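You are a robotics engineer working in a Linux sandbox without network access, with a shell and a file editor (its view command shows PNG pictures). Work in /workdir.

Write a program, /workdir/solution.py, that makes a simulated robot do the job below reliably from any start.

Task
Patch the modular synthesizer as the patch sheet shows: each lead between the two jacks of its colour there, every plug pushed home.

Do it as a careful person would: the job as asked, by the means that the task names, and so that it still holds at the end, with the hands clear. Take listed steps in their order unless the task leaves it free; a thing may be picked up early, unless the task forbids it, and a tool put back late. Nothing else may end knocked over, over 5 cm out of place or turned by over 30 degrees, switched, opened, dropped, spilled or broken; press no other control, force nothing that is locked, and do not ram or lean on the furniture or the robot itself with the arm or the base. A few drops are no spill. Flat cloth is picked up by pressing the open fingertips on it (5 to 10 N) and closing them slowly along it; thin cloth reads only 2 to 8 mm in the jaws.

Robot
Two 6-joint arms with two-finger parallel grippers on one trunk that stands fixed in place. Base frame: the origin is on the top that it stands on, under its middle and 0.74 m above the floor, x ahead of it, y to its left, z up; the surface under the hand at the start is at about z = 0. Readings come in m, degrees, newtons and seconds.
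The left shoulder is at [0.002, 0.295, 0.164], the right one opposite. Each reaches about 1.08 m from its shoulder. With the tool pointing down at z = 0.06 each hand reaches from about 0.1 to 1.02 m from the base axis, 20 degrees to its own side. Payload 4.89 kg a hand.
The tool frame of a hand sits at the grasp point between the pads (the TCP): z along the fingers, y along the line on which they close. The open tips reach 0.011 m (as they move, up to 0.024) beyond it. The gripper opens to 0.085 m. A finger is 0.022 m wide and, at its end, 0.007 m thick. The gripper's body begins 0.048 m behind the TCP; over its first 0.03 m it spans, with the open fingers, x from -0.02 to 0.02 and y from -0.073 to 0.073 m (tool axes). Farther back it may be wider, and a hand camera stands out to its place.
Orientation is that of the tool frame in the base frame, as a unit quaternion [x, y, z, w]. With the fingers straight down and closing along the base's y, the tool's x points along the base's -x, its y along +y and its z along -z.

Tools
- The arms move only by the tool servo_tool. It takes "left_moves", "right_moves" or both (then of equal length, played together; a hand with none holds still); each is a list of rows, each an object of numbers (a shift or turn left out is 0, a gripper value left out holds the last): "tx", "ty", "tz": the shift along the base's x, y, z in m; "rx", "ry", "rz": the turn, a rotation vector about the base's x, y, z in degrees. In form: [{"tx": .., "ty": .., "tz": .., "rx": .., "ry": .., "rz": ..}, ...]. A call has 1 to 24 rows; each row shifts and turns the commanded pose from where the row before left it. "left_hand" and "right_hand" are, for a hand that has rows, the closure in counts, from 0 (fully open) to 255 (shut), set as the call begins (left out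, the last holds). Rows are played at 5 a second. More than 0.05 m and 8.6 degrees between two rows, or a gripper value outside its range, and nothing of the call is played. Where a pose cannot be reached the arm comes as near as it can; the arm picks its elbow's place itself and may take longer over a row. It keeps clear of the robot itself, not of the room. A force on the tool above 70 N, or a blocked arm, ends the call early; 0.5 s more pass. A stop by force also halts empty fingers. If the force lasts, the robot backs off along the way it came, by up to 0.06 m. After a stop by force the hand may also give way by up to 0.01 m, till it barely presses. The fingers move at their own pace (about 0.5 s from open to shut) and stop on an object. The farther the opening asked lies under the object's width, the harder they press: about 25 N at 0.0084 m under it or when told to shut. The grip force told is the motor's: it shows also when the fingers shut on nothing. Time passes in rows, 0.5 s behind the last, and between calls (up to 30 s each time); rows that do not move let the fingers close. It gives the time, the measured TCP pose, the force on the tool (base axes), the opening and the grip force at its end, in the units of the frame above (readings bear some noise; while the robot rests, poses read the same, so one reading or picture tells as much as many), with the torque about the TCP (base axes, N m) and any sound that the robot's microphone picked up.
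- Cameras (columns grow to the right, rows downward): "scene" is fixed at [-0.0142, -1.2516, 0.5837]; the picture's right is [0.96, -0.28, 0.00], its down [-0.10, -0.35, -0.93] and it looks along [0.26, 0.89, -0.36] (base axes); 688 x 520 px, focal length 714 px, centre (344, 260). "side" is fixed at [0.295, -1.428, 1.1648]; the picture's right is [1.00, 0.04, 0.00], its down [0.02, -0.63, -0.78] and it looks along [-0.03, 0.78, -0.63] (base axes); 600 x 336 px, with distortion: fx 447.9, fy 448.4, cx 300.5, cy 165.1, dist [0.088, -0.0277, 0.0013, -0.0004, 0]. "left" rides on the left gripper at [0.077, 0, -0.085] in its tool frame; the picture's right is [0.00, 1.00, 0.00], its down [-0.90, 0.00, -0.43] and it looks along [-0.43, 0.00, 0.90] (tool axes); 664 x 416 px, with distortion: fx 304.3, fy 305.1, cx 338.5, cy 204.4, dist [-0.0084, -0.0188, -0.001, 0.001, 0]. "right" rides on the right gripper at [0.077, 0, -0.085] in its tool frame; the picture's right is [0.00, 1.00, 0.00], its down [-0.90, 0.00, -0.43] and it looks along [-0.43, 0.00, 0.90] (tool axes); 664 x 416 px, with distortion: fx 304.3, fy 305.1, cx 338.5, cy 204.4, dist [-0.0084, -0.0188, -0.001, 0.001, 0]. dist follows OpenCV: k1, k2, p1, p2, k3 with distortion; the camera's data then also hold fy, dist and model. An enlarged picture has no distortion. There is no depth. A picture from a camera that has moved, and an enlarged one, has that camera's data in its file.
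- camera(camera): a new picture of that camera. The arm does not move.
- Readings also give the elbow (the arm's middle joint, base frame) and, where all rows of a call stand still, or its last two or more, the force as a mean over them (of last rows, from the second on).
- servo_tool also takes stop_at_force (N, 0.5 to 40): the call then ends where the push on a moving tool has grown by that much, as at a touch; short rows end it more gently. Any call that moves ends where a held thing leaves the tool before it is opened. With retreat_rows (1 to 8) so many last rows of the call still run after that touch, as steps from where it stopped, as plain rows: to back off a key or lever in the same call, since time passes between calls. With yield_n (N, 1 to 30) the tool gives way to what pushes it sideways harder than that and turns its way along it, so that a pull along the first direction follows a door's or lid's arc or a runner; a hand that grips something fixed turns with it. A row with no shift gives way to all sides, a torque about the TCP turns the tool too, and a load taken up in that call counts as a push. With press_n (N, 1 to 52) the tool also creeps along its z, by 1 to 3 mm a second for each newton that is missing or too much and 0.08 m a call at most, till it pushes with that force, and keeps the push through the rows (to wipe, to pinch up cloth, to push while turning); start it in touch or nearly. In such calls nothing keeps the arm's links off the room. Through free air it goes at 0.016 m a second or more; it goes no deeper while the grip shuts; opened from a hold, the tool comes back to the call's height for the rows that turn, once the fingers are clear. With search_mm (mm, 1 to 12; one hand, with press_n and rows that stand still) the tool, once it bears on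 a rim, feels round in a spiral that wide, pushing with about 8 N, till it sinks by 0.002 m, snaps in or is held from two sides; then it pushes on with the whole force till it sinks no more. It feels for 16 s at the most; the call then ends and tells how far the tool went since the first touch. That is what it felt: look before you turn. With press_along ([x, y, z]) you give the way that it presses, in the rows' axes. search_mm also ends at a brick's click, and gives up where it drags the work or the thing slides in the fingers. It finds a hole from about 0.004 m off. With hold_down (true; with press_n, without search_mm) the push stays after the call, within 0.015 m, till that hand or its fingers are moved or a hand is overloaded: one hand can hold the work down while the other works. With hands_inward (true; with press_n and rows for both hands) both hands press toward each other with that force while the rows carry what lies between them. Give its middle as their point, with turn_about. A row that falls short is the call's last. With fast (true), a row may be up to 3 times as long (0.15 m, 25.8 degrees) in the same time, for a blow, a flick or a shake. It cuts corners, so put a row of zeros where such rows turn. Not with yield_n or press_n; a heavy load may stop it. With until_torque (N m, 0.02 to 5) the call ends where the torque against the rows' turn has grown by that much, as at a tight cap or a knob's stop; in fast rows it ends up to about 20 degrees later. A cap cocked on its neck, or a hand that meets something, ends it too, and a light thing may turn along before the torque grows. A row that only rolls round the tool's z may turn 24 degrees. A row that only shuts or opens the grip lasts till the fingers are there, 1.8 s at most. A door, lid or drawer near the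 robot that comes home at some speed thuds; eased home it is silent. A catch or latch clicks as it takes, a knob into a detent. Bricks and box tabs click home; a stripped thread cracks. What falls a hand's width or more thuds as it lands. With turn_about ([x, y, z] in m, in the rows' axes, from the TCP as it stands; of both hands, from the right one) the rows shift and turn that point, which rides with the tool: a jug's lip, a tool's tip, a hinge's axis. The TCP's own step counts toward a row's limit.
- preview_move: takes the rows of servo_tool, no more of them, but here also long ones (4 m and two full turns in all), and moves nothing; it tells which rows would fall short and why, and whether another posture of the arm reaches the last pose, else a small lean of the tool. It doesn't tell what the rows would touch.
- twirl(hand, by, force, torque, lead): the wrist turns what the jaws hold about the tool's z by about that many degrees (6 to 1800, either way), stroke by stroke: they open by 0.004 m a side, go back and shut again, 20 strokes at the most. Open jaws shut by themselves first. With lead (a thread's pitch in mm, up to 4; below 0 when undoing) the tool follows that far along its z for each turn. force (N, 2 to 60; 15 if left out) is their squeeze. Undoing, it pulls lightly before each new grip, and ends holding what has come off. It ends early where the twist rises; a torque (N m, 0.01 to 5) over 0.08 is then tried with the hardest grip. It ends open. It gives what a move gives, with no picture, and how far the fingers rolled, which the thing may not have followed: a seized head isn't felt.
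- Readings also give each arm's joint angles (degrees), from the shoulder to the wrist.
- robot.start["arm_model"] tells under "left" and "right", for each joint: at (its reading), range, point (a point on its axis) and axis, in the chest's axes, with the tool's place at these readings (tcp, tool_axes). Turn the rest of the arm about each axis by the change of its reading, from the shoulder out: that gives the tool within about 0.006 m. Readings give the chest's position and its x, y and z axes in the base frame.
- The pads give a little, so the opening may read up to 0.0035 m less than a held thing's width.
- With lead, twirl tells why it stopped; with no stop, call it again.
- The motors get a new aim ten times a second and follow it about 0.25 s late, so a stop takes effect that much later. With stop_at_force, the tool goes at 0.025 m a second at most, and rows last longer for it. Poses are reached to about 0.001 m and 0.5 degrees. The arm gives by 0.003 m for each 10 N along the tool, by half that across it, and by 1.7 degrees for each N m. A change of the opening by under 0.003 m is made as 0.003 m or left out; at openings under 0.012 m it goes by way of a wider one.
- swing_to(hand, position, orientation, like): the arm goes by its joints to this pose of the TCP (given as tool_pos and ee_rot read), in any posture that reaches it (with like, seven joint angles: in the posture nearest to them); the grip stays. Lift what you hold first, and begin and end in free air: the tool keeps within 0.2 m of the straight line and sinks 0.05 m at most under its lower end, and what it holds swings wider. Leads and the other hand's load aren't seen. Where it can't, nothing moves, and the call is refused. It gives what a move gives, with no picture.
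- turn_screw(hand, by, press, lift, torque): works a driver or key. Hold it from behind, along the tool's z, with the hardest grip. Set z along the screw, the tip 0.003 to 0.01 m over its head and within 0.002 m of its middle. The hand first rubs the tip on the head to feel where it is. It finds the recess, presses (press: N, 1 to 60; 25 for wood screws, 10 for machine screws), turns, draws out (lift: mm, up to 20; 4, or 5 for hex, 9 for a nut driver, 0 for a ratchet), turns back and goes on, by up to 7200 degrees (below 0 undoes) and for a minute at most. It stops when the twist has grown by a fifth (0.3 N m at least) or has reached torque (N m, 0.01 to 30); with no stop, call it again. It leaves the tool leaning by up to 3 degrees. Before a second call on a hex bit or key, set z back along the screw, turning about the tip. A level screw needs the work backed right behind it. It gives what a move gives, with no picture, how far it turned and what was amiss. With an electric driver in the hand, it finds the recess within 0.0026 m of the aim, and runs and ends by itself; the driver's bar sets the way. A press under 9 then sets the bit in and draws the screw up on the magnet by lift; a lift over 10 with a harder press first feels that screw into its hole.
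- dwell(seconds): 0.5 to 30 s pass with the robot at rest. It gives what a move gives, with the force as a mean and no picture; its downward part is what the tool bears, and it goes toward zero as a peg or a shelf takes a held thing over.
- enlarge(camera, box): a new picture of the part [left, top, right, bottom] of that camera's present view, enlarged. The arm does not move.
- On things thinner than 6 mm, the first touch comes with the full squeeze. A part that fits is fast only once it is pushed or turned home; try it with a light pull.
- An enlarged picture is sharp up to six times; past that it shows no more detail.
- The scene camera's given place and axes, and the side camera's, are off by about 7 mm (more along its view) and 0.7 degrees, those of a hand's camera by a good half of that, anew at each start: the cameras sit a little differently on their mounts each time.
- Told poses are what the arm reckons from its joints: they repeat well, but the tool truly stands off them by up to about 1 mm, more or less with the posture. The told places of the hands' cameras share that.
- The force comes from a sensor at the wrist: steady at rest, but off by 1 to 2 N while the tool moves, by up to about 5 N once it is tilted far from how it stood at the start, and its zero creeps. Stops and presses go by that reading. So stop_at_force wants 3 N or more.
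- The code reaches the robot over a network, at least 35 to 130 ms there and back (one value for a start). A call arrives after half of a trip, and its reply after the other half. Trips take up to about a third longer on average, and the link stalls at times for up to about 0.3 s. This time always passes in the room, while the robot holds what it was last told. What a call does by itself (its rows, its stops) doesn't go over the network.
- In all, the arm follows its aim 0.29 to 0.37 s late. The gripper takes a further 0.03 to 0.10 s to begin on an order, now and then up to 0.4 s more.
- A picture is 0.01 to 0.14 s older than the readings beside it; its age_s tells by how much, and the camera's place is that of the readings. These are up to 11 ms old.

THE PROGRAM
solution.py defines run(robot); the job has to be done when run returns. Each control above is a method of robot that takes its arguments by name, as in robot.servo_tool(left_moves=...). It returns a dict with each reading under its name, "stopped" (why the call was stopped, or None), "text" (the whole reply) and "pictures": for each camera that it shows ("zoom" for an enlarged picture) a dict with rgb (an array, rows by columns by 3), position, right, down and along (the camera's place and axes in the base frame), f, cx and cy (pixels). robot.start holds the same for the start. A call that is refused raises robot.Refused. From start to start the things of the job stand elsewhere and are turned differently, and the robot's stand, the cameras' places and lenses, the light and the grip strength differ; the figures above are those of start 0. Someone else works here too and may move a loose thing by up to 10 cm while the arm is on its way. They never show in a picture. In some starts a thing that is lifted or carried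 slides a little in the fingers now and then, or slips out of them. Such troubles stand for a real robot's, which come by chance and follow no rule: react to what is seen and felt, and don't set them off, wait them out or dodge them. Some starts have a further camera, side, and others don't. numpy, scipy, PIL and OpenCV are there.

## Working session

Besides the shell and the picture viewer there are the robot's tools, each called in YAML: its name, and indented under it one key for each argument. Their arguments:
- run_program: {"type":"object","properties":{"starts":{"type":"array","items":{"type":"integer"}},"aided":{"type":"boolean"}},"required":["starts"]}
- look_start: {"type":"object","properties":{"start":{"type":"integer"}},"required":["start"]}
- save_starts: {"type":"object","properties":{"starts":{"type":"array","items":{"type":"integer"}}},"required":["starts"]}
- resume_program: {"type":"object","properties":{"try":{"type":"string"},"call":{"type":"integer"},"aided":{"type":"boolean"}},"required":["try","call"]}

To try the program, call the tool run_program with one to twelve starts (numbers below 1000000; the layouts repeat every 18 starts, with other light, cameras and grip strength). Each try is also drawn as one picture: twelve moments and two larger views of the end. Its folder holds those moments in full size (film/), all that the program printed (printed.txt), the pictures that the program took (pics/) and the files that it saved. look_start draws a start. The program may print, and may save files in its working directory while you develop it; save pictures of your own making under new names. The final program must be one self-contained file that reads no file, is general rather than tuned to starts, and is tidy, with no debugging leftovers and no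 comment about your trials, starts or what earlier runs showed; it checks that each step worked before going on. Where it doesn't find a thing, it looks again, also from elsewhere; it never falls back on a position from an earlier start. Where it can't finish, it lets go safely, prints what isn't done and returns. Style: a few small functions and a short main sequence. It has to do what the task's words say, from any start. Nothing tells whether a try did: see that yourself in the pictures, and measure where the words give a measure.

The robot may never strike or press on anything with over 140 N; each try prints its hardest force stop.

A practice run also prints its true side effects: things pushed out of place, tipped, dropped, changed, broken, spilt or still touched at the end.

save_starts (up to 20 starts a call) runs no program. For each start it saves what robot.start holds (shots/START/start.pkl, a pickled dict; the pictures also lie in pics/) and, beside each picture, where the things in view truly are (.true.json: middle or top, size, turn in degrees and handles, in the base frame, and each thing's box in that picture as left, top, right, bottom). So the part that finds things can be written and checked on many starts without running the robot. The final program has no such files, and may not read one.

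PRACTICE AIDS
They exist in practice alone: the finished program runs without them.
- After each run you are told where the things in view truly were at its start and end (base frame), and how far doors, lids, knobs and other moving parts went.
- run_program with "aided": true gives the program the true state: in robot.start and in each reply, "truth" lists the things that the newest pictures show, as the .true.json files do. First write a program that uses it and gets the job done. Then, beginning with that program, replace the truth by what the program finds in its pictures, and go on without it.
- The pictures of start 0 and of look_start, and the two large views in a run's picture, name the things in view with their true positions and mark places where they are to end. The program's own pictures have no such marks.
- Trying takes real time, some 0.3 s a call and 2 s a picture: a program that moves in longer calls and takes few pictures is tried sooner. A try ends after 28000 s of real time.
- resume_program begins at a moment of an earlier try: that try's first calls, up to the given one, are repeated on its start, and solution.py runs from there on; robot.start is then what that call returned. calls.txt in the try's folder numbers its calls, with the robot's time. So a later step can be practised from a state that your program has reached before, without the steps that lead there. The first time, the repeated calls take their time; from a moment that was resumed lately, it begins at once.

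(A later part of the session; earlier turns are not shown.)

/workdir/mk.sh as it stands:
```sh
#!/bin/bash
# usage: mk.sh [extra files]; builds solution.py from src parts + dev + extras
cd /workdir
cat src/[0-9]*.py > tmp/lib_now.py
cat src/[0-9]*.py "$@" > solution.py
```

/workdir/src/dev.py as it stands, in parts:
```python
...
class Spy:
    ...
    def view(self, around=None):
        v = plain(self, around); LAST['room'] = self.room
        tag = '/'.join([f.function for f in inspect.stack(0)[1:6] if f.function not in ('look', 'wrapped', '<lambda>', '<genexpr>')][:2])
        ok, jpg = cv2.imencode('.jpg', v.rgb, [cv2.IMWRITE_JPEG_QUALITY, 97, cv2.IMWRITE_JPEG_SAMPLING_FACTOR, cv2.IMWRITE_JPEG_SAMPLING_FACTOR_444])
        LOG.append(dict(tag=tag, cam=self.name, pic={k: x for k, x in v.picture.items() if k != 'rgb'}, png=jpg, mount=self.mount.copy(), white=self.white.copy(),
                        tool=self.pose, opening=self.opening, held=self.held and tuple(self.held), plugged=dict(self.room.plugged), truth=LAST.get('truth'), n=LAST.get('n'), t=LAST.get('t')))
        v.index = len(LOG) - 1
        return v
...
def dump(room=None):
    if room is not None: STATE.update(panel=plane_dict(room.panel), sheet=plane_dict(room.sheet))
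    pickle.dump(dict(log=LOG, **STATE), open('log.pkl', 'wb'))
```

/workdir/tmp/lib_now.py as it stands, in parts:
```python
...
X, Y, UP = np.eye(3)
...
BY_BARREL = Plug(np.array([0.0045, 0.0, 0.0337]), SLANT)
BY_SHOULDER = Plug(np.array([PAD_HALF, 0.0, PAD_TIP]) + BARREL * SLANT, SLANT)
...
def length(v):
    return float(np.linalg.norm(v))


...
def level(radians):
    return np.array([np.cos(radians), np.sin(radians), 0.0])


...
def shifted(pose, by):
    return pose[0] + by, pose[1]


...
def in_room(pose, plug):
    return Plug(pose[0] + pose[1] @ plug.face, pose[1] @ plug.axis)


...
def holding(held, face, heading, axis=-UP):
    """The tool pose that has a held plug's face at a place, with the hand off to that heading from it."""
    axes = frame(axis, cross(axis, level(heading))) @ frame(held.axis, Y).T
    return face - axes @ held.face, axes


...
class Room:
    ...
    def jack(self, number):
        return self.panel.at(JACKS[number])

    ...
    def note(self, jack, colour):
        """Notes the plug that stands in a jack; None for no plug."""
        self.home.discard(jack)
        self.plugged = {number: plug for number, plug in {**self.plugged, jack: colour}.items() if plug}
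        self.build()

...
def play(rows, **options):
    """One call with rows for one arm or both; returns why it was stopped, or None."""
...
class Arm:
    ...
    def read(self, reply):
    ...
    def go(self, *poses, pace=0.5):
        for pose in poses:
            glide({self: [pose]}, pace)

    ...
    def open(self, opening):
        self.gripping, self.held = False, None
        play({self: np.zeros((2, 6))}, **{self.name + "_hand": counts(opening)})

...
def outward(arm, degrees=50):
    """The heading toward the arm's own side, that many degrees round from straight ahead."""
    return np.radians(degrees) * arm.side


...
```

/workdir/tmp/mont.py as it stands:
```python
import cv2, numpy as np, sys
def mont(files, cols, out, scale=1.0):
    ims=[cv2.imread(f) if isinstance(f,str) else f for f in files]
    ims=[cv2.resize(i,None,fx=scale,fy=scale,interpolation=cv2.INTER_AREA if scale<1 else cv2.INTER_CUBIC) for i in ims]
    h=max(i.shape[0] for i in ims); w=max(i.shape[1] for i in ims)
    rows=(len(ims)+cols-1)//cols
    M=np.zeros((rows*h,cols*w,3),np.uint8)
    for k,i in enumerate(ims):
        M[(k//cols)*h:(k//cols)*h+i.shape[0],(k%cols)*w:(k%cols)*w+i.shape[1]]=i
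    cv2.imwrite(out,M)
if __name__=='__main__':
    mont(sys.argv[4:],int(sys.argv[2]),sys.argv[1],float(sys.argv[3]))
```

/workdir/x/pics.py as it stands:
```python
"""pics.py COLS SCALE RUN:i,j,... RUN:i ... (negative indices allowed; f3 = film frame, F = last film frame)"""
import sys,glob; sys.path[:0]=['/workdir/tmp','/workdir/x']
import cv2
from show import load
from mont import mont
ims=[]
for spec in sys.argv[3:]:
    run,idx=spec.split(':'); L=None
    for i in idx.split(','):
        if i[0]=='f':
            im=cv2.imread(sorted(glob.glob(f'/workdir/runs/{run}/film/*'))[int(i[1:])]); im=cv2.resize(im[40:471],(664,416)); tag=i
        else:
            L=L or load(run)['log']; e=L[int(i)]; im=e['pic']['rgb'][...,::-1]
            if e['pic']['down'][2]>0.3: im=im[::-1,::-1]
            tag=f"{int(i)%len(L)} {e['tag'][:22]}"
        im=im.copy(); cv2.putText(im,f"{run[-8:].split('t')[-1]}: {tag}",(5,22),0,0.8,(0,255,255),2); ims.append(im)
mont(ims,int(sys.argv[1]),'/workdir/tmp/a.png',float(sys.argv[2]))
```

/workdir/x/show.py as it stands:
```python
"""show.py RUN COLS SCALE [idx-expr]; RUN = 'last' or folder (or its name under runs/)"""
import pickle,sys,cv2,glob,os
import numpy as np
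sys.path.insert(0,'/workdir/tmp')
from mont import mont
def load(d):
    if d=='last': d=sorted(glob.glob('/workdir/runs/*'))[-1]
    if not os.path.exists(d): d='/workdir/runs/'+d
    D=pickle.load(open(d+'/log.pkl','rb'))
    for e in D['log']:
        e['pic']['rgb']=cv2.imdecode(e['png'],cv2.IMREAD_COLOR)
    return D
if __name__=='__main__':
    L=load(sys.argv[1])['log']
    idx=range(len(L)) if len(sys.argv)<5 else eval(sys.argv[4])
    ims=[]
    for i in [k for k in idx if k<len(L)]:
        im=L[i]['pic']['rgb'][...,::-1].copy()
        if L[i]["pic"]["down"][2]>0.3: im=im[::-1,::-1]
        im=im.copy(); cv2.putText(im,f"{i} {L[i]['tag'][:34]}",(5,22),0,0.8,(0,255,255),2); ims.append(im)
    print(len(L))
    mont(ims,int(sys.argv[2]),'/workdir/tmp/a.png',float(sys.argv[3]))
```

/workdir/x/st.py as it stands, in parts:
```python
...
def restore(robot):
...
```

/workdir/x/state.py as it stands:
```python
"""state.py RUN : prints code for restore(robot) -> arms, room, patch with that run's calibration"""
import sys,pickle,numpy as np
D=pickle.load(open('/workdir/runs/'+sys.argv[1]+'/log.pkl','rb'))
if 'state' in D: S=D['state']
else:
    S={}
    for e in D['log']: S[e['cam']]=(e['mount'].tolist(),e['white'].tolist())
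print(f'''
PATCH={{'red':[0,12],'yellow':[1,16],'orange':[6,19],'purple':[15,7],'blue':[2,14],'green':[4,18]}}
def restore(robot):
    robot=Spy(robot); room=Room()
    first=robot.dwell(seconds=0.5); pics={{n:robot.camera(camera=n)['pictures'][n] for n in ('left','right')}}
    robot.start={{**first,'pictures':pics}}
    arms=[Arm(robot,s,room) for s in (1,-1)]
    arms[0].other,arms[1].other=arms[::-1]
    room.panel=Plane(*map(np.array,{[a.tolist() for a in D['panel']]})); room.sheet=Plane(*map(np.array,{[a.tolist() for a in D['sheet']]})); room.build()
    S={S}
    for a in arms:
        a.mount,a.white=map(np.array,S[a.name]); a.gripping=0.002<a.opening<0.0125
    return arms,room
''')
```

View /workdir/tmp/a.png

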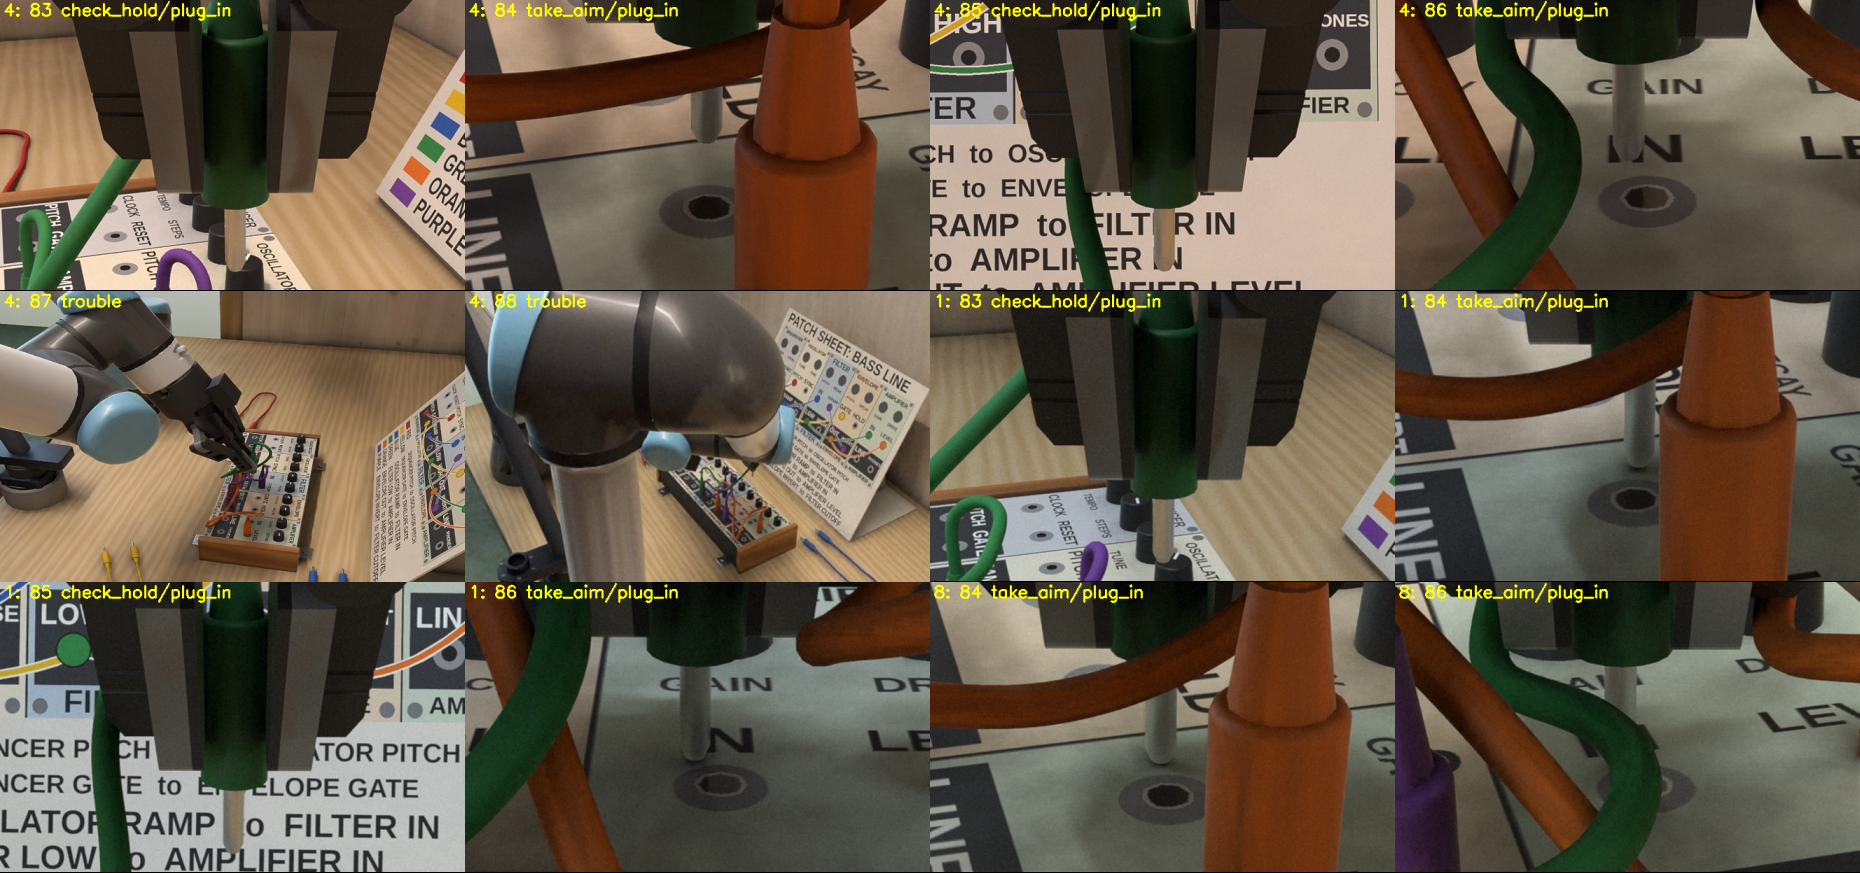

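```bash
cd /workdir; head -c 900 runs/023_start1/calls.txt; echo; grep -m2 "commanded pose now" -r runs/023_start1/printed.txt runs/020_start9/trace.txt | cut -c1-300; for s in 0 2 3 4 5 8 10 12; do echo == $s; grep -B7 "push_home .* MISS" runs/023_start$s/trace.txt | grep -v "check_hold\|examine\|push_again\|^--" | cut -c1-110 | head -14; done | sed 's/rest mm//; s/ t[0-9.]*//'
```

```text
1 1.6 s servo_tool
2 3.6 s servo_tool
3 5.5 s servo_tool
4 8.3 s servo_tool
5 10.6 s servo_tool
6 12.2 s servo_tool
7 14.4 s servo_tool
8 16.3 s servo_tool
9 16.4 s camera
10 20.7 s servo_tool
11 20.8 s enlarge
12 26.1 s servo_tool
13 26.3 s enlarge
14 30.5 s servo_tool
15 30.7 s enlarge
16 33.6 s servo_tool
17 33.8 s enlarge
18 37.0 s servo_tool
19 37.1 s enlarge
20 40.8 s servo_tool
21 41.0 s enlarge
22 43.5 s servo_tool
23 43.7 s enlarge
24 48.8 s servo_tool
25 53.3 s servo_tool
26 53.5 s enlarge
27 57.7 s servo_tool
28 57.8 s enlarge
29 60.8 s servo_tool
30 61.0 s enlarge
31 64.1 s servo_tool
32 64.3 s enlarge
33 67.5 s servo_tool
34 67.6 s enlarge
35 70.6 s servo_tool
36 70.7 s enlarge
37 76.3 s servo_tool
38 76.4 s enlarge
39 78.1 s enlarge
40 83.2 s servo_tool
41 83.4 s enlarge
42 86.2 s servo_tool
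43 86.3 s enlarge
44 88.8 s servo_tool
45 91.7 s servo_tool
46 91.8 s enlarge
47 94
runs/020_start9/trace.txt:[119 t222.9 p38]   call servo_tool ['stop_at_force'] stopped in row 16 (left hand): the force on the tool changed by as much as was asked; the commanded pose now l ['heard: snap']
runs/020_start9/trace.txt:[138 t257.9 p41]   call servo_tool ['stop_at_force'] stopped in row 14 (right hand): the force on the tool changed by as much as was asked; the commanded pose now  ['heard: snap']
== 0
[124 p39] pin_tip [ 0.8 -0.2  0.5]
[124 p39] find_hole [ 0.5 -4.5  0. ]
[124 p39] take_aim 19 [ 2.   0.9 -1.8]
[127 p39] sink 8.2
[127 p39] feel_in right 105 ok
[132 p39]  creep right True  [ 0.5  1.  18.3] F [-0.3  3.1  0.7] w 0.006
[137 p39]  creep right True  [ 0.8  0.9 23.8] F [-0.2  2.   5.1] w 0.0031
[142 p39] push_home 19 MISS
== 2
[238 p62] find_hole [-0.5  0.6  0. ]
[238 p62] take_aim 15 [-0.1  0.  -0.5]
[241 p62] sink 1.3
[244 p62] sink 8.2
[244 p62] feel_in left 135 ok
[249 p62]  creep left True  [ 0.2  0.6 19.4] F [-1.2  1.   2.3] w 0.0075
[254 p62]  creep left True  [ 0.2 -0.  25.8] F [ 0.9 -0.2  0.1] w 0.0055
[259 p62] push_home 15 MISS
[473 p105] find_hole [-1.  -4.1  0. ]
[473 p105] take_aim 18 [-0.   0.9 -0.6]
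[479 p105] sink 4.9
[485 p105] sink 7.2
[485 p105] feel_in right 105 ok
[490 p105]  creep right True  [ 0.7 -0.1 22.7] F [-3.2 -2.1 -1.8] w 0.0075
== 3
[141 p43] sink 0.1
[144 p43] sink 1.2
[147 p43] sink 0.3
[153 p43] sink 7.4
[153 p43] feel_in right 135 ok
[158 p43]  creep right True  [ 0.8  0.8 23.2] F [-2.8 -1.2 -1.6] w 0.0076
[163 p43]  creep right True  [ 0.2  0.2 24.1] F [-2.8 -1.1 -1.2] w 0.0068
[168 p43] push_home 19 MISS
[168 p43] plug_in
[181 p47]  creep right False  [ 0.1 -0.   0.1] F [-3.  -0.9 -1.5] w 0.018
[186 p47]  creep right True  [ 0.2  0.1 23. ] F [-3.1 -2.9  0. ] w 0.0072
[191 p47]  creep right True  [ 0.3  0.3 25.8] F [-1.7 -1.4 -1.4] w 0.0064
[196 p47] push_home 19 MISS
[209 p51]  creep right False  [ 1.6 -0.3 -0.3] F [-2.7 -1.1 -1.5] w 0.018
== 4
[469 p100] pin_tip [ 1.  -0.3  0.5]
[469 p100] find_hole [ 1.  -2.5  0. ]
[469 p100] take_aim 18 [ 0.9  0.7 -1.3]
[475 p100] sink 5.5
[475 p100] feel_in right 105 ok
[480 p100]  creep right True  [ 0.3 -0.7 21.2] F [-1.1 -3.4  1.2] w 0.0075
[485 p100]  creep right True  [ 0.5 -0.4 25.1] F [-1.2 -4.   0. ] w 0.0065
[490 p100] push_home 18 MISS
[854 p173] push_home 12 ok
[854 p173] plug_in
[876 p181] good_order ['orange', 'purple', 'green', 'blue', 'yellow', 'red']
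[882 p181]  creep left True  [ 0.3  5.7 10.4] F [ 1.1 -0.2  3.6] w 0.0175
[895 p181] push_home 16 MISS
[1308 p325] find_hole [-0.5 -1.1  0. ]
== 5
[236 p62] pin_tip [-0.4 -0.5  1.7]
[236 p62] find_hole MISS
[236 p62] take_aim 15 [ 0.1 -0.1 -1.1]
[239 p62] sink 8.3
[239 p62] feel_in left 135 ok
[244 p62]  creep left True  [-0.  -0.1 20.8] F [-1.2  2.4 -0.5] w 0.0072
[249 p62]  creep left True  [-0.  -0.4 25.9] F [-0.9  2.1  0.3] w 0.0056
[254 p62] push_home 15 MISS
== 8
[500 p107] sink 0.5
[503 p107] sink 0.1
[506 p107] sink 0.7
[511 p107] sink 7.5
[511 p107] feel_in right 195 ok
[516 p107]  creep right True  [ 0.1  0.6 21.5] F [0.1 0.3 1.9] w 0.0068
[521 p107]  creep right True  [ 1.   0.5 24.7] F [-0.7 -0.3  2.4] w 0.006
[526 p107] push_home 18 MISS
== 10
[234 p61] pin_tip [0.  0.2 1.5]
[234 p61] find_hole [-0.7 -1.2  0. ]
[234 p61] take_aim 7 [ 2.7  1.4 -0.3]
[239 p61] sink 8.4
[239 p61] feel_in right 180 ok
[244 p61]  creep right True  [ 2.3  0.7 18.4] F [ 5.4 -0.3 -0.8] w 0.0067
[249 p61]  creep right True  [-0.1  1.1 25.6] F [0.4 0.7 0.4] w 0.0059
[254 p61] push_home 7 MISS
[268 p63]  creep left True  [-0.5  0.5 16.8] F [-3.   2.1  3.4] w 0.0073
[273 p63] push_home 15 ok
[273 p63] plug_in
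[286 p67]  creep right False  [-0.8  0.5  0. ] F [ 2.   0.2 -1.7] w 0.0179
[291 p67]  creep right True  [ 0.5  0.1 22.5] F [ 2.1  1.2 -1.8] w 0.0067
[296 p67]  creep right True  [-0.2  0.2 25.7] F [ 1.1 -1.1 -0.4] w 0.0059
== 12
[740 p175] find_hole [-1.  1.  0.]
[740 p175] take_aim 12 [-3.4 -0.7 -0.9]
[743 p175] sink 0.3
[749 p175] sink 7.0
[749 p175] feel_in right 135 ok
[754 p175]  creep right True  [-0.1 -0.1 22.9] F [-1.9 -3.2  0.1] w 0.0068
[759 p175]  creep right True  [ 0.2 -0.3 25.2] F [-1.3 -2.4  0.2] w 0.0059
[764 p175] push_home 12 MISS
```

```bash
cd /workdir; cat > tmp/t13.py <<'E'
import pickle,sys,numpy as np
for s in sys.argv[1:]:
    L=pickle.load(open(f'runs/{s}/log.pkl','rb'))['log']; last={}; out=[]
    D=pickle.load(open(f'runs/{s}/log.pkl','rb')); m,r,u=D['panel']
    for i,e in enumerate(L):
        for t in e['truth'] or []:
            if t['name'].endswith(' plug'):
                c=np.array(t['centre']); uv=np.array([(c-m)@r,(c-m)@u])
                col=round(uv[0]/0.03+4.5); row=0 if uv[1]<-0.023 else 1
                if 0.055<c[2]<0.07 and abs(uv[0]-(col-4.5)*0.03)<0.005 and abs(uv[1]-(-0.0416,-0.005)[row])<0.005:
                    j=col+10*row
                    if last.get(j,0.059)!=c[2]: out.append(f"p{i}:{j}={c[2]*1000:.0f}")
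                    last[j]=c[2]
    print(s,*out)
E
python tmp/t13.py $(cd runs; ls -d 023_*)
```

```text
023_start0 p39:19=64 p43:19=59 p89:19=60 p134:19=61
023_start1 p85:19=60
023_start10 p146:19=60
023_start12 p89:19=60 p175:12=65 p179:12=59
023_start14 p88:19=60
023_start2 p85:19=60 p105:18=66 p109:18=59 p146:14=66 p219:14=65 p223:14=59
023_start3 p43:19=64 p59:19=59 p115:4=60 p253:4=59
023_start4 p100:18=64 p104:18=59 p325:16=65 p329:16=59
023_start5
023_start6 p180:16=60 p184:16=59
023_start7 p85:19=60
023_start8 p107:18=64 p111:18=59
```

```bash
cd /workdir; sed -i "s/for e in D\['log'\]: S\[e\['cam'\]\]=/for e in [e for e in D['log'] if 'mount' in e]: S[e['cam']]=/" x/state.py; python x/state.py 023_start3 > x/st.py; grep -n "\[1[2-5][0-9] " runs/023_start3/trace.txt | cut -c1-150; cat > x/e8.py <<'E'
def run(robot):
    arms,room=restore(robot); L,R=arms; room.note(6,'orange'); room.note(19,'orange')
    h=outward(R,135); place=room.jack(19); aside=level(h+np.pi/2)
    B=np.array([level(h),aside,UP])
    place=place+aside*((in_room(R.pose,BY_BARREL).face-place)@aside)
    home=holding(BY_SHOULDER,place,h)
    def tell(tag): print(tag,'p',np.round(B@(R.pose[0]-home[0])*1000,1),'F',np.round(B@(R.force-F0),1),'w',R.opening,R.sounds); R.sounds=[]
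    R.open(0.018); F0=R.force; tell('open')
    over=shifted(home,0.0075*UP)
    R.go(shifted(R.pose,(over[0]-R.pose[0])[2]*UP),over,pace=0.2); tell('over'); R.view([place,place+0.04*UP])
    R.open(0.0); tell('shut'); R.view([place,place+0.04*UP])
    for k in range(16):
        play({R:[np.r_[0,0,-0.001,0,0,0],np.zeros(6),np.zeros(6)]}); tell(k+1)
        if length(R.force-F0)>38: break
    R.view([place,place+0.04*UP])
    r=R.robot.servo_tool(right_moves=[{'tz':-0.001}]*5,stop_at_force=2); print(r['text'][:700])
    dump(room)
E
./mk.sh src/dev.py x/st.py x/e8.py
```

```text
32:[122 t229.9 p41] sink 8.3
33:[122 t229.9 p41] feel_in left 135 ok
34:[127 t240.2 p41]   snap push_home/plug_in/next_step
35:[127 t240.2 p41]  creep left True rest mm [-0.5  0.3 16.5] F [-2.  -1.2  1.3] w 0.0076
36:[132 t254.6 p41] push_home 6 ok
37:[132 t254.6 p41] plug_in
38:[135 t261.6 p42] check_hold right True 0.0108 -0.5 true-held(n,y,a) [([-0.1, -0.3, -2.2])]
39:[138 t266.8 p43] pin_tip [ 0.1 -0.1  1.3]
40:[138 t266.8 p43] find_hole MISS
41:[138 t266.8 p43] take_aim 19 [ 0.3 -0.4 -1.1]
42:[141 t271.1 p43] sink 0.1
43:[144 t275.0 p43] sink 1.2
44:[147 t279.0 p43] sink 0.3
45:[153 t288.0 p43] sink 7.4
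46:[153 t288.0 p43] feel_in right 135 ok
47:[158 t296.5 p43]  creep right True rest mm [ 0.8  0.8 23.2] F [-2.8 -1.2 -1.6] w 0.0076
```

resume_program:
  try: "023_start3"
  call: 153

```text
start 3: the program ran to its end; ended at 317 s after 27 calls; force stops 0; side effects: mod orange a is still touched; mod orange lead is still touched; picture: runs/024_start3/film.png
truly, at the start (base frame, m): red patch lead middle [0.172, 0.245, 0.003]; red plug middle [0.11, 0.171, 0.006], turned 113.0 degrees; red plug middle [0.145, 0.152, 0.006], turned 119.0 degrees; yellow patch lead middle [0.22, -0.205, 0.003]; yellow plug middle [0.169, -0.124, 0.006], turned 170.0 degrees; yellow plug middle [0.206, -0.108, 0.006], turned 33.0 degrees; blue patch lead middle [0.425, -0.294, 0.003]; blue plug middle [0.435, -0.201, 0.006], turned 125.0 degrees; blue plug middle [0.474, -0.207, 0.006], turned 145.0 degrees; green patch lead middle [0.287, -0.275, 0.003]; green plug middle [0.247, -0.186, 0.006], turned 63.0 degrees; green plug middle [0.286, -0.178, 0.006], turned 165.0 degrees; orange patch lead middle [0.233, 0.334, 0.003]; orange plug middle [0.234, 0.236, 0.006], turned 144.0 degrees; orange plug middle [0.273, 0.245, 0.006], turned 33.0 degrees; purple patch lead middle [0.355, -0.295, 0.003]
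truly, at the end (base frame, m): red patch lead middle [0.172, 0.245, 0.003]; red plug middle [0.11, 0.171, 0.006], turned 113.0 degrees; red plug middle [0.145, 0.152, 0.006], turned 119.0 degrees; yellow patch lead middle [0.22, -0.205, 0.003]; yellow plug middle [0.169, -0.124, 0.006], turned 170.0 degrees; yellow plug middle [0.206, -0.108, 0.006], turned 33.0 degrees; blue patch lead middle [0.425, -0.294, 0.003]; blue plug middle [0.435, -0.201, 0.006], turned 125.0 degrees; blue plug middle [0.474, -0.207, 0.006], turned 145.0 degrees; green patch lead middle [0.287, -0.275, 0.003]; green plug middle [0.247, -0.186, 0.006], turned 63.0 degrees; green plug middle [0.286, -0.178, 0.006], turned 165.0 degrees; orange patch lead middle [0.292, -0.06, 0.081]; orange plug middle [0.314, -0.086, 0.065], turned -177.0 degrees; orange plug middle [0.276, 0.004, 0.059], turned -170.0 degrees; purple patch lead middle [0.355, -0.295, 0.003]
open p [ 11.6  -0.1 -16.4] F [0. 0. 0.] w 0.0176 []
over p [-0.2 -0.8  7.6] F [ 0.7 -0.1 -0.7] w 0.0176 []
shut p [-0.1 -0.7  7.5] F [ 0.5 -0.5 -0.6] w 0.0076 []
1 p [-0.1 -0.6  7.5] F [ 1.1 -0.6  2.4] w 0.0076 []
2 p [-0.1 -0.6  7.5] F [ 1.3 -0.4  5. ] w 0.0076 []
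3 p [-0.1 -0.6  7.5] F [ 2.  -0.7  7.4] w 0.0076 []
4 p [-0.1 -0.6  7.5] F [ 1.9 -0.8 10.1] w 0.0076 []
5 p [-0.2 -0.5  7.4] F [ 2.1 -0.6 12.6] w 0.0076 []
6 p [-0.4 -0.4  7.3] F [ 2.3 -0.7 15. ] w 0.0076 []
7 p [-0.6 -0.4  7.4] F [ 2.6 -0.8 17.5] w 0.0076 []
8 p [-0.5 -0.5  7.3] F [ 1.7 -0.  19.3] w 0.0076 []
9 p [-1.  -0.3  7. ] F [ 2.6 -0.4 21.7] w 0.0076 []
10 p [-1.  -0.3  7. ] F [ 1.8  0.1 22.1] w 0.0076 []
11 p [-1.  -0.4  7. ] F [ 1.5  0.2 24.8] w 0.0076 []
12 p [-1.1 -0.3  6.9] F [ 2.1 -0.1 27.7] w 0.0076 []
13 p [-1.  -0.3  6.5] F [ 2.2  0.5 29.4] w 0.0076 []
14 p [-1.1 -0.2  6.3] F [ 2.9  0.4 32.2] w 0.0076 []
15 p [-1.1 -0.1  6.1] F [ 3.4 -0.  35.1] w 0.0076 []
16 p [-1.3 -0.1  5.9] F [ 3.5 -0.3 38. ] w 0.0076 []
time_s: 316.7
left_tool_pos: [0.3247, 0.3388, 0.4555]
left_ee_rot: [-0.104, 0.995, -0.002, -0.002]
left_ft_force: [-0.1, 0.5, -0.9]
left_moment: [-0.05, -0.01, 0.0]
left_grip_width: 0.0
left_finger_force: 24.5
left_joint angles: [-12.1, -30.0, 0.0, 95.0, 64.8, 89.8, -0.1]
left_elbow: [-0.146, 0.369, 0.5319]
right_tool_pos: [0.3102, -0.0891, 0.1059]
right_ee_rot: [-0.368, 0.878, 0.119, 0.282]
right_ft_force: [-4.5, -2.7, -0.5]
right_moment: [0.28, -0.47, -0.13]
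right_grip_width: 0.0076
right_finger_force: 29.5
right_joint angles: [27.6, -4.7, 0.0, 155.1, 184.6, 79.7, -14.6]
right_elbow: [0.026, -0.4299, 0.588]
right joints allow a turn about the tool's z of: [190.0, -160.0]
chest position: [0
```

```bash
cd /workdir; python x/pics.py 3 0.9 024_start3:0,1,2 023_start3:42,43,44
```

```text
(no output)
```

View /workdir/tmp/a.png

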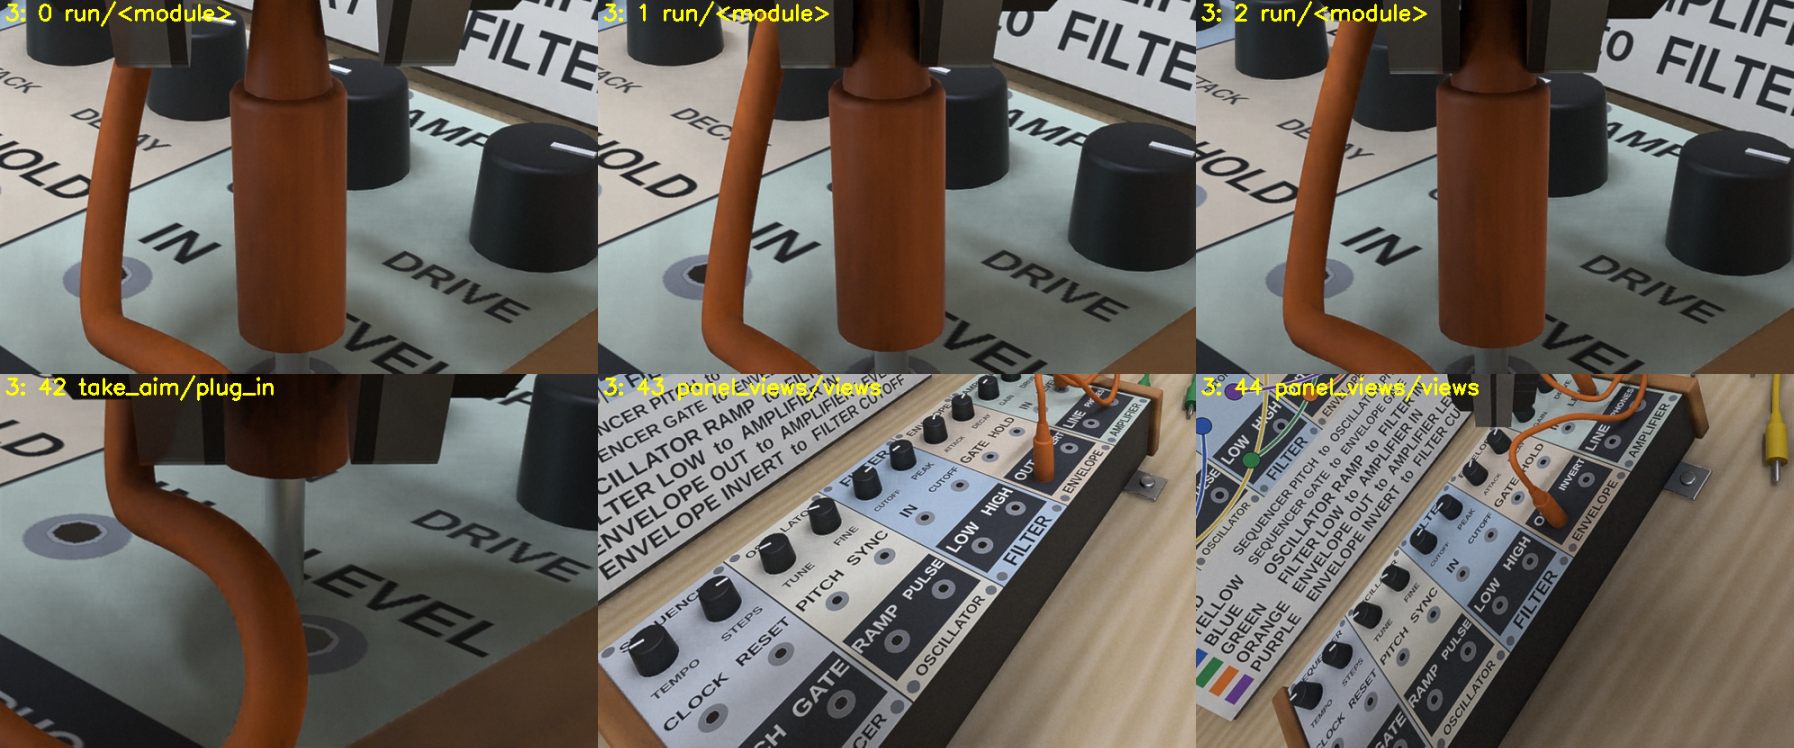

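```bash
cd /workdir; python - <<'E'
s=open('x/e8.py').read()
a=s.index("    for k in range(16):")
s=s[:a]+'''    def step(v,tag): play({R:[np.r_[v@B/1000,0,0,0],np.zeros(6),np.zeros(6)]}); tell(tag)
    step(np.array([0,0,-9]),'down')
    for k in range(10):
        step(np.array([0.6,0,0]),f'along {0.6*k+0.6:.1f}')
        if R.pose[0][2]-home[0][2]<0.004: break
    step(np.array([0,0,-3]),'down'); step(np.array([0,0,-2]),'down')
    R.view([place,place+0.04*UP])
    r=R.robot.servo_tool(right_moves=[{'tz':-0.001}]*5,stop_at_force=2); print(r['stopped'])
    dump(room)
'''
open('x/e8.py','w').write(s)
E
./mk.sh src/dev.py x/st.py x/e8.py
```

```text
(no output)
```

resume_program:
  try: "023_start3"
  call: 153

```text
start 3: the program ran to its end; ended at 306 s after 19 calls; force stops 0; side effects: mod orange a is still touched; picture: runs/025_start3/film.png
truly, at the start (base frame, m): red patch lead middle [0.172, 0.245, 0.003]; red plug middle [0.11, 0.171, 0.006], turned 113.0 degrees; red plug middle [0.145, 0.152, 0.006], turned 119.0 degrees; yellow patch lead middle [0.22, -0.205, 0.003]; yellow plug middle [0.169, -0.124, 0.006], turned 170.0 degrees; yellow plug middle [0.206, -0.108, 0.006], turned 33.0 degrees; blue patch lead middle [0.425, -0.294, 0.003]; blue plug middle [0.435, -0.201, 0.006], turned 125.0 degrees; blue plug middle [0.474, -0.207, 0.006], turned 145.0 degrees; green patch lead middle [0.287, -0.275, 0.003]; green plug middle [0.247, -0.186, 0.006], turned 63.0 degrees; green plug middle [0.286, -0.178, 0.006], turned 165.0 degrees; orange patch lead middle [0.233, 0.334, 0.003]; orange plug middle [0.234, 0.236, 0.006], turned 144.0 degrees; orange plug middle [0.273, 0.245, 0.006], turned 33.0 degrees; purple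 patch lead middle [0.355, -0.295, 0.003]
truly, at the end (base frame, m): red patch lead middle [0.172, 0.245, 0.003]; red plug middle [0.11, 0.171, 0.006], turned 113.0 degrees; red plug middle [0.145, 0.152, 0.006], turned 119.0 degrees; yellow patch lead middle [0.22, -0.205, 0.003]; yellow plug middle [0.169, -0.124, 0.006], turned 170.0 degrees; yellow plug middle [0.206, -0.108, 0.006], turned 33.0 degrees; blue patch lead middle [0.425, -0.294, 0.003]; blue plug middle [0.435, -0.201, 0.006], turned 125.0 degrees; blue plug middle [0.474, -0.207, 0.006], turned 145.0 degrees; green patch lead middle [0.287, -0.275, 0.003]; green plug middle [0.247, -0.186, 0.006], turned 63.0 degrees; green plug middle [0.286, -0.178, 0.006], turned 165.0 degrees; orange patch lead middle [0.29, -0.061, 0.079]; orange plug middle [0.313, -0.087, 0.059], turned -177.0 degrees; orange plug middle [0.276, 0.004, 0.059], turned -170.0 degrees; purple patch lead middle [0.355, -0.295, 0.003]
open p [ 11.6  -0.1 -16.4] F [0. 0. 0.] w 0.0176 []
over p [-0.2 -0.3  7.4] F [ 0.6 -0.2 -0.6] w 0.0176 []
shut p [-0.3 -0.4  7.4] F [ 0.6 -0.4 -0.6] w 0.0076 []
down p [-0.5 -0.2  6.7] F [ 1.8  0.1 18.8] w 0.0076 []
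along 0.6 p [-0.5 -0.2  6.7] F [ 1.9 -0.2 18.8] w 0.0076 []
along 1.2 p [-0.1  0.2  6.3] F [ 0.4 -1.  17.7] w 0.0076 []
along 1.8 p [ 1.3 -0.1  4.2] F [-0.2 -0.5 14.7] w 0.0076 []
along 2.4 p [ 1.3 -0.1  4.2] F [-0.5 -0.2 14.6] w 0.0076 []
along 3.0 p [ 2.5 -0.1  1.3] F [ 0.1 -0.1  7. ] w 0.0076 ['heard: snap']
down p [2.5 0.1 0.1] F [-0.6  0.8 13. ] w 0.0076 []
down p [2.6 0.  0. ] F [-0.7  1.  15.6] w 0.0076 []
stopped in row 2 (right hand): the force on the tool changed by as much as was asked; the commanded pose now lies on the row's line, as far along as the tool got
```

```bash
cd /workdir; for s in 2 5 3; do grep "examine" runs/023_start$s/trace.txt | sed 's/ t[0-9.]*//' | cut -c1-330 | sed -n '2p;$p'; done; for s in 0 1 7 8 14; do grep "examine" runs/023_start$s/trace.txt | tail -1| sed 's/ t[0-9.]*//' | cut -c1-350; done; python x/pics.py 2 1.35 023_start7:175,176,177,178
```

```text
[268 p66] examine CHANGED set() {(15)} 6:1.4,1.6,0.2,1.6 19:1.7,2.1,0.3,2.4 7:0.5,0.1,-0.7,0.0 15:-8.4,-1.7,-3.8,-1.2
[1266 p297] examine same 6:1.3,0.2,-0.3,0.6 19:1.5,-3.6,-0.4,-1.1 7:4.2,-1.1,-1.4,-0.7 15:0.3,-,0.2,- 4:-0.1,-1.0,-0.3,-0.9 18:-,-,-0.3,- 2:8.9,0.0,0.0,0.0o 14:0.4,0.0,3.4,- 0:-,-,0.6,0.3 12:0.0,-,0.6,-
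[263 p66] examine CHANGED set() {(15)} 6:1.0,1.3,1.9,1.0 19:2.7,1.9,1.8,1.9 7:0.2,-0.5,0.4,0.7 15:0.4,0.2,-3.6,0.0
[987 p231] examine same 6:1.7,1.4,0.2,1.4 19:3.1,1.8,0.1,2.0 7:0.6,-0.5,-1.0,0.4 15:2.9,0.4,0.4,-0.4 4:0.1,-0.2,-0.2,0.0 18:-,1.3,-0.1,1.4 2:-0.3,0.1,0.0,-0.1 14:0.8,-,-,- 1:0.4,1.4,0.9,1.3 16:1.8,1.8,-,2.0
[205 p51] examine same 6:1.2,1.2,0.7,0.7 19:6.9,2.2,5.6,-
[1405 p291] examine same 6:6.7,1.3,1.0,0.0 19:2.6,2.7,0.7,1.6 2:-0.9,0.4,0.7,-0.4 14:0.3,0.9,0.7,0.2 1:-0.6,-,1.2,0.0 16:6.1,1.6,-,0.4 0:-,-,0.6,0.0 12:0.5,1.4,1.3,1.2 7:0.3,-0.2,0.2,-0.9 15:2.3,2.1,9.2,1.0 4:0.0,-0.1,0.5,-1.2 18:-0.7,1.4,0.4,0.3
[1169 p228] examine same 6:1.2,0.9,0.9,9.9 19:-,-0.9o,-0.7o,2.3 7:8.8,8.6,9.0,2.0 15:0.9,0.8,0.4,0.4 4:0.0,-0.5,0.2,0.0 18:1.6,0.5,0.1,-0.2 2:-0.3,0.1,0.7,0.5 14:0.7,0.8,1.1,0.3 1:0.2,1.1,1.6,1.2 16:1.1,1.3,0.8,- 0:-0.4,0.8,1.3,1.1 12:0.8,1.6,1.5,1.0
[731 p168] examine same 6:0.5,0.4,-0.1,0.4 19:-,2.7,0.1,2.1 7:0.0,-0.2,3.0,-0.6 15:0.6,-,0.2,- 4:4.5,-1.1,-0.4,- 18:1.1,0.6,9.5,0.7 2:-0.7,0.0,-0.1,0.4 14:0.4,0.8,0.2,0.8 1:-0.7,0.4,-,1.2 16:-,1.3,10.0,1.0 0:-0.8,0.2,0.5,1.1o 12:0.5,1.5,1.0,1.6
[883 p187] examine same 6:1.0,1.1,-0.2,-0.2 19:2.6,2.4,-0.3,1.6 7:0.4,-,-1.3,- 15:1.7,-7.5,-6.2,-8.3 4:0.0,-0.1,-1.0,-1.8 18:-,0.7,-1.0,-0.3 2:-0.5,-0.3,0.2,-1.6 14:0.6,4.7,0.0,4.1 1:-0.1,0.9,0.5,0.0 16:-,-,0.0,- 0:-0.4,1.0,0.7,0.3 12:0.7,-,0.8,-
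[906 p188] examine same 6:0.7,0.8,0.6,-0.8 19:-,-3.5,-3.9,0.6 7:-,-0.6,-1.2,-2.0 15:-,-,-,-0.4 4:-1.2,-1.6,-2.1,-0.4 18:1.0,0.8,0.1,-0.3 2:-1.8,-0.9,-1.2,-0.4 14:-0.8,3.3o,2.9,-o 1:-1.7,0.2,-0.3,0.7 16:-,0.9,0.3,0.2 0:-2.1,0.1,-0.2,0.4 12:-0.3,0.7,0.2,-
[737 p169] examine same 6:-,-0.2,1.0,0.4 19:2.2,0.8,0.7,0.9 7:-0.1,-1.7,-0.4,-1.0 15:6.8,0.9,-7.3,0.9 4:-0.4,-1.3,0.4,-0.9 18:-,0.1,0.5,0.5 2:-0.6,-0.7,-0.2,-0.1 14:-8.7,0.1,6.3,0.3 1:-0.3,-,1.1,0.7 16:0.8,-,6.1,- 0:-,-,0.8,0.7o 12:0.6,-,1.2,-
```

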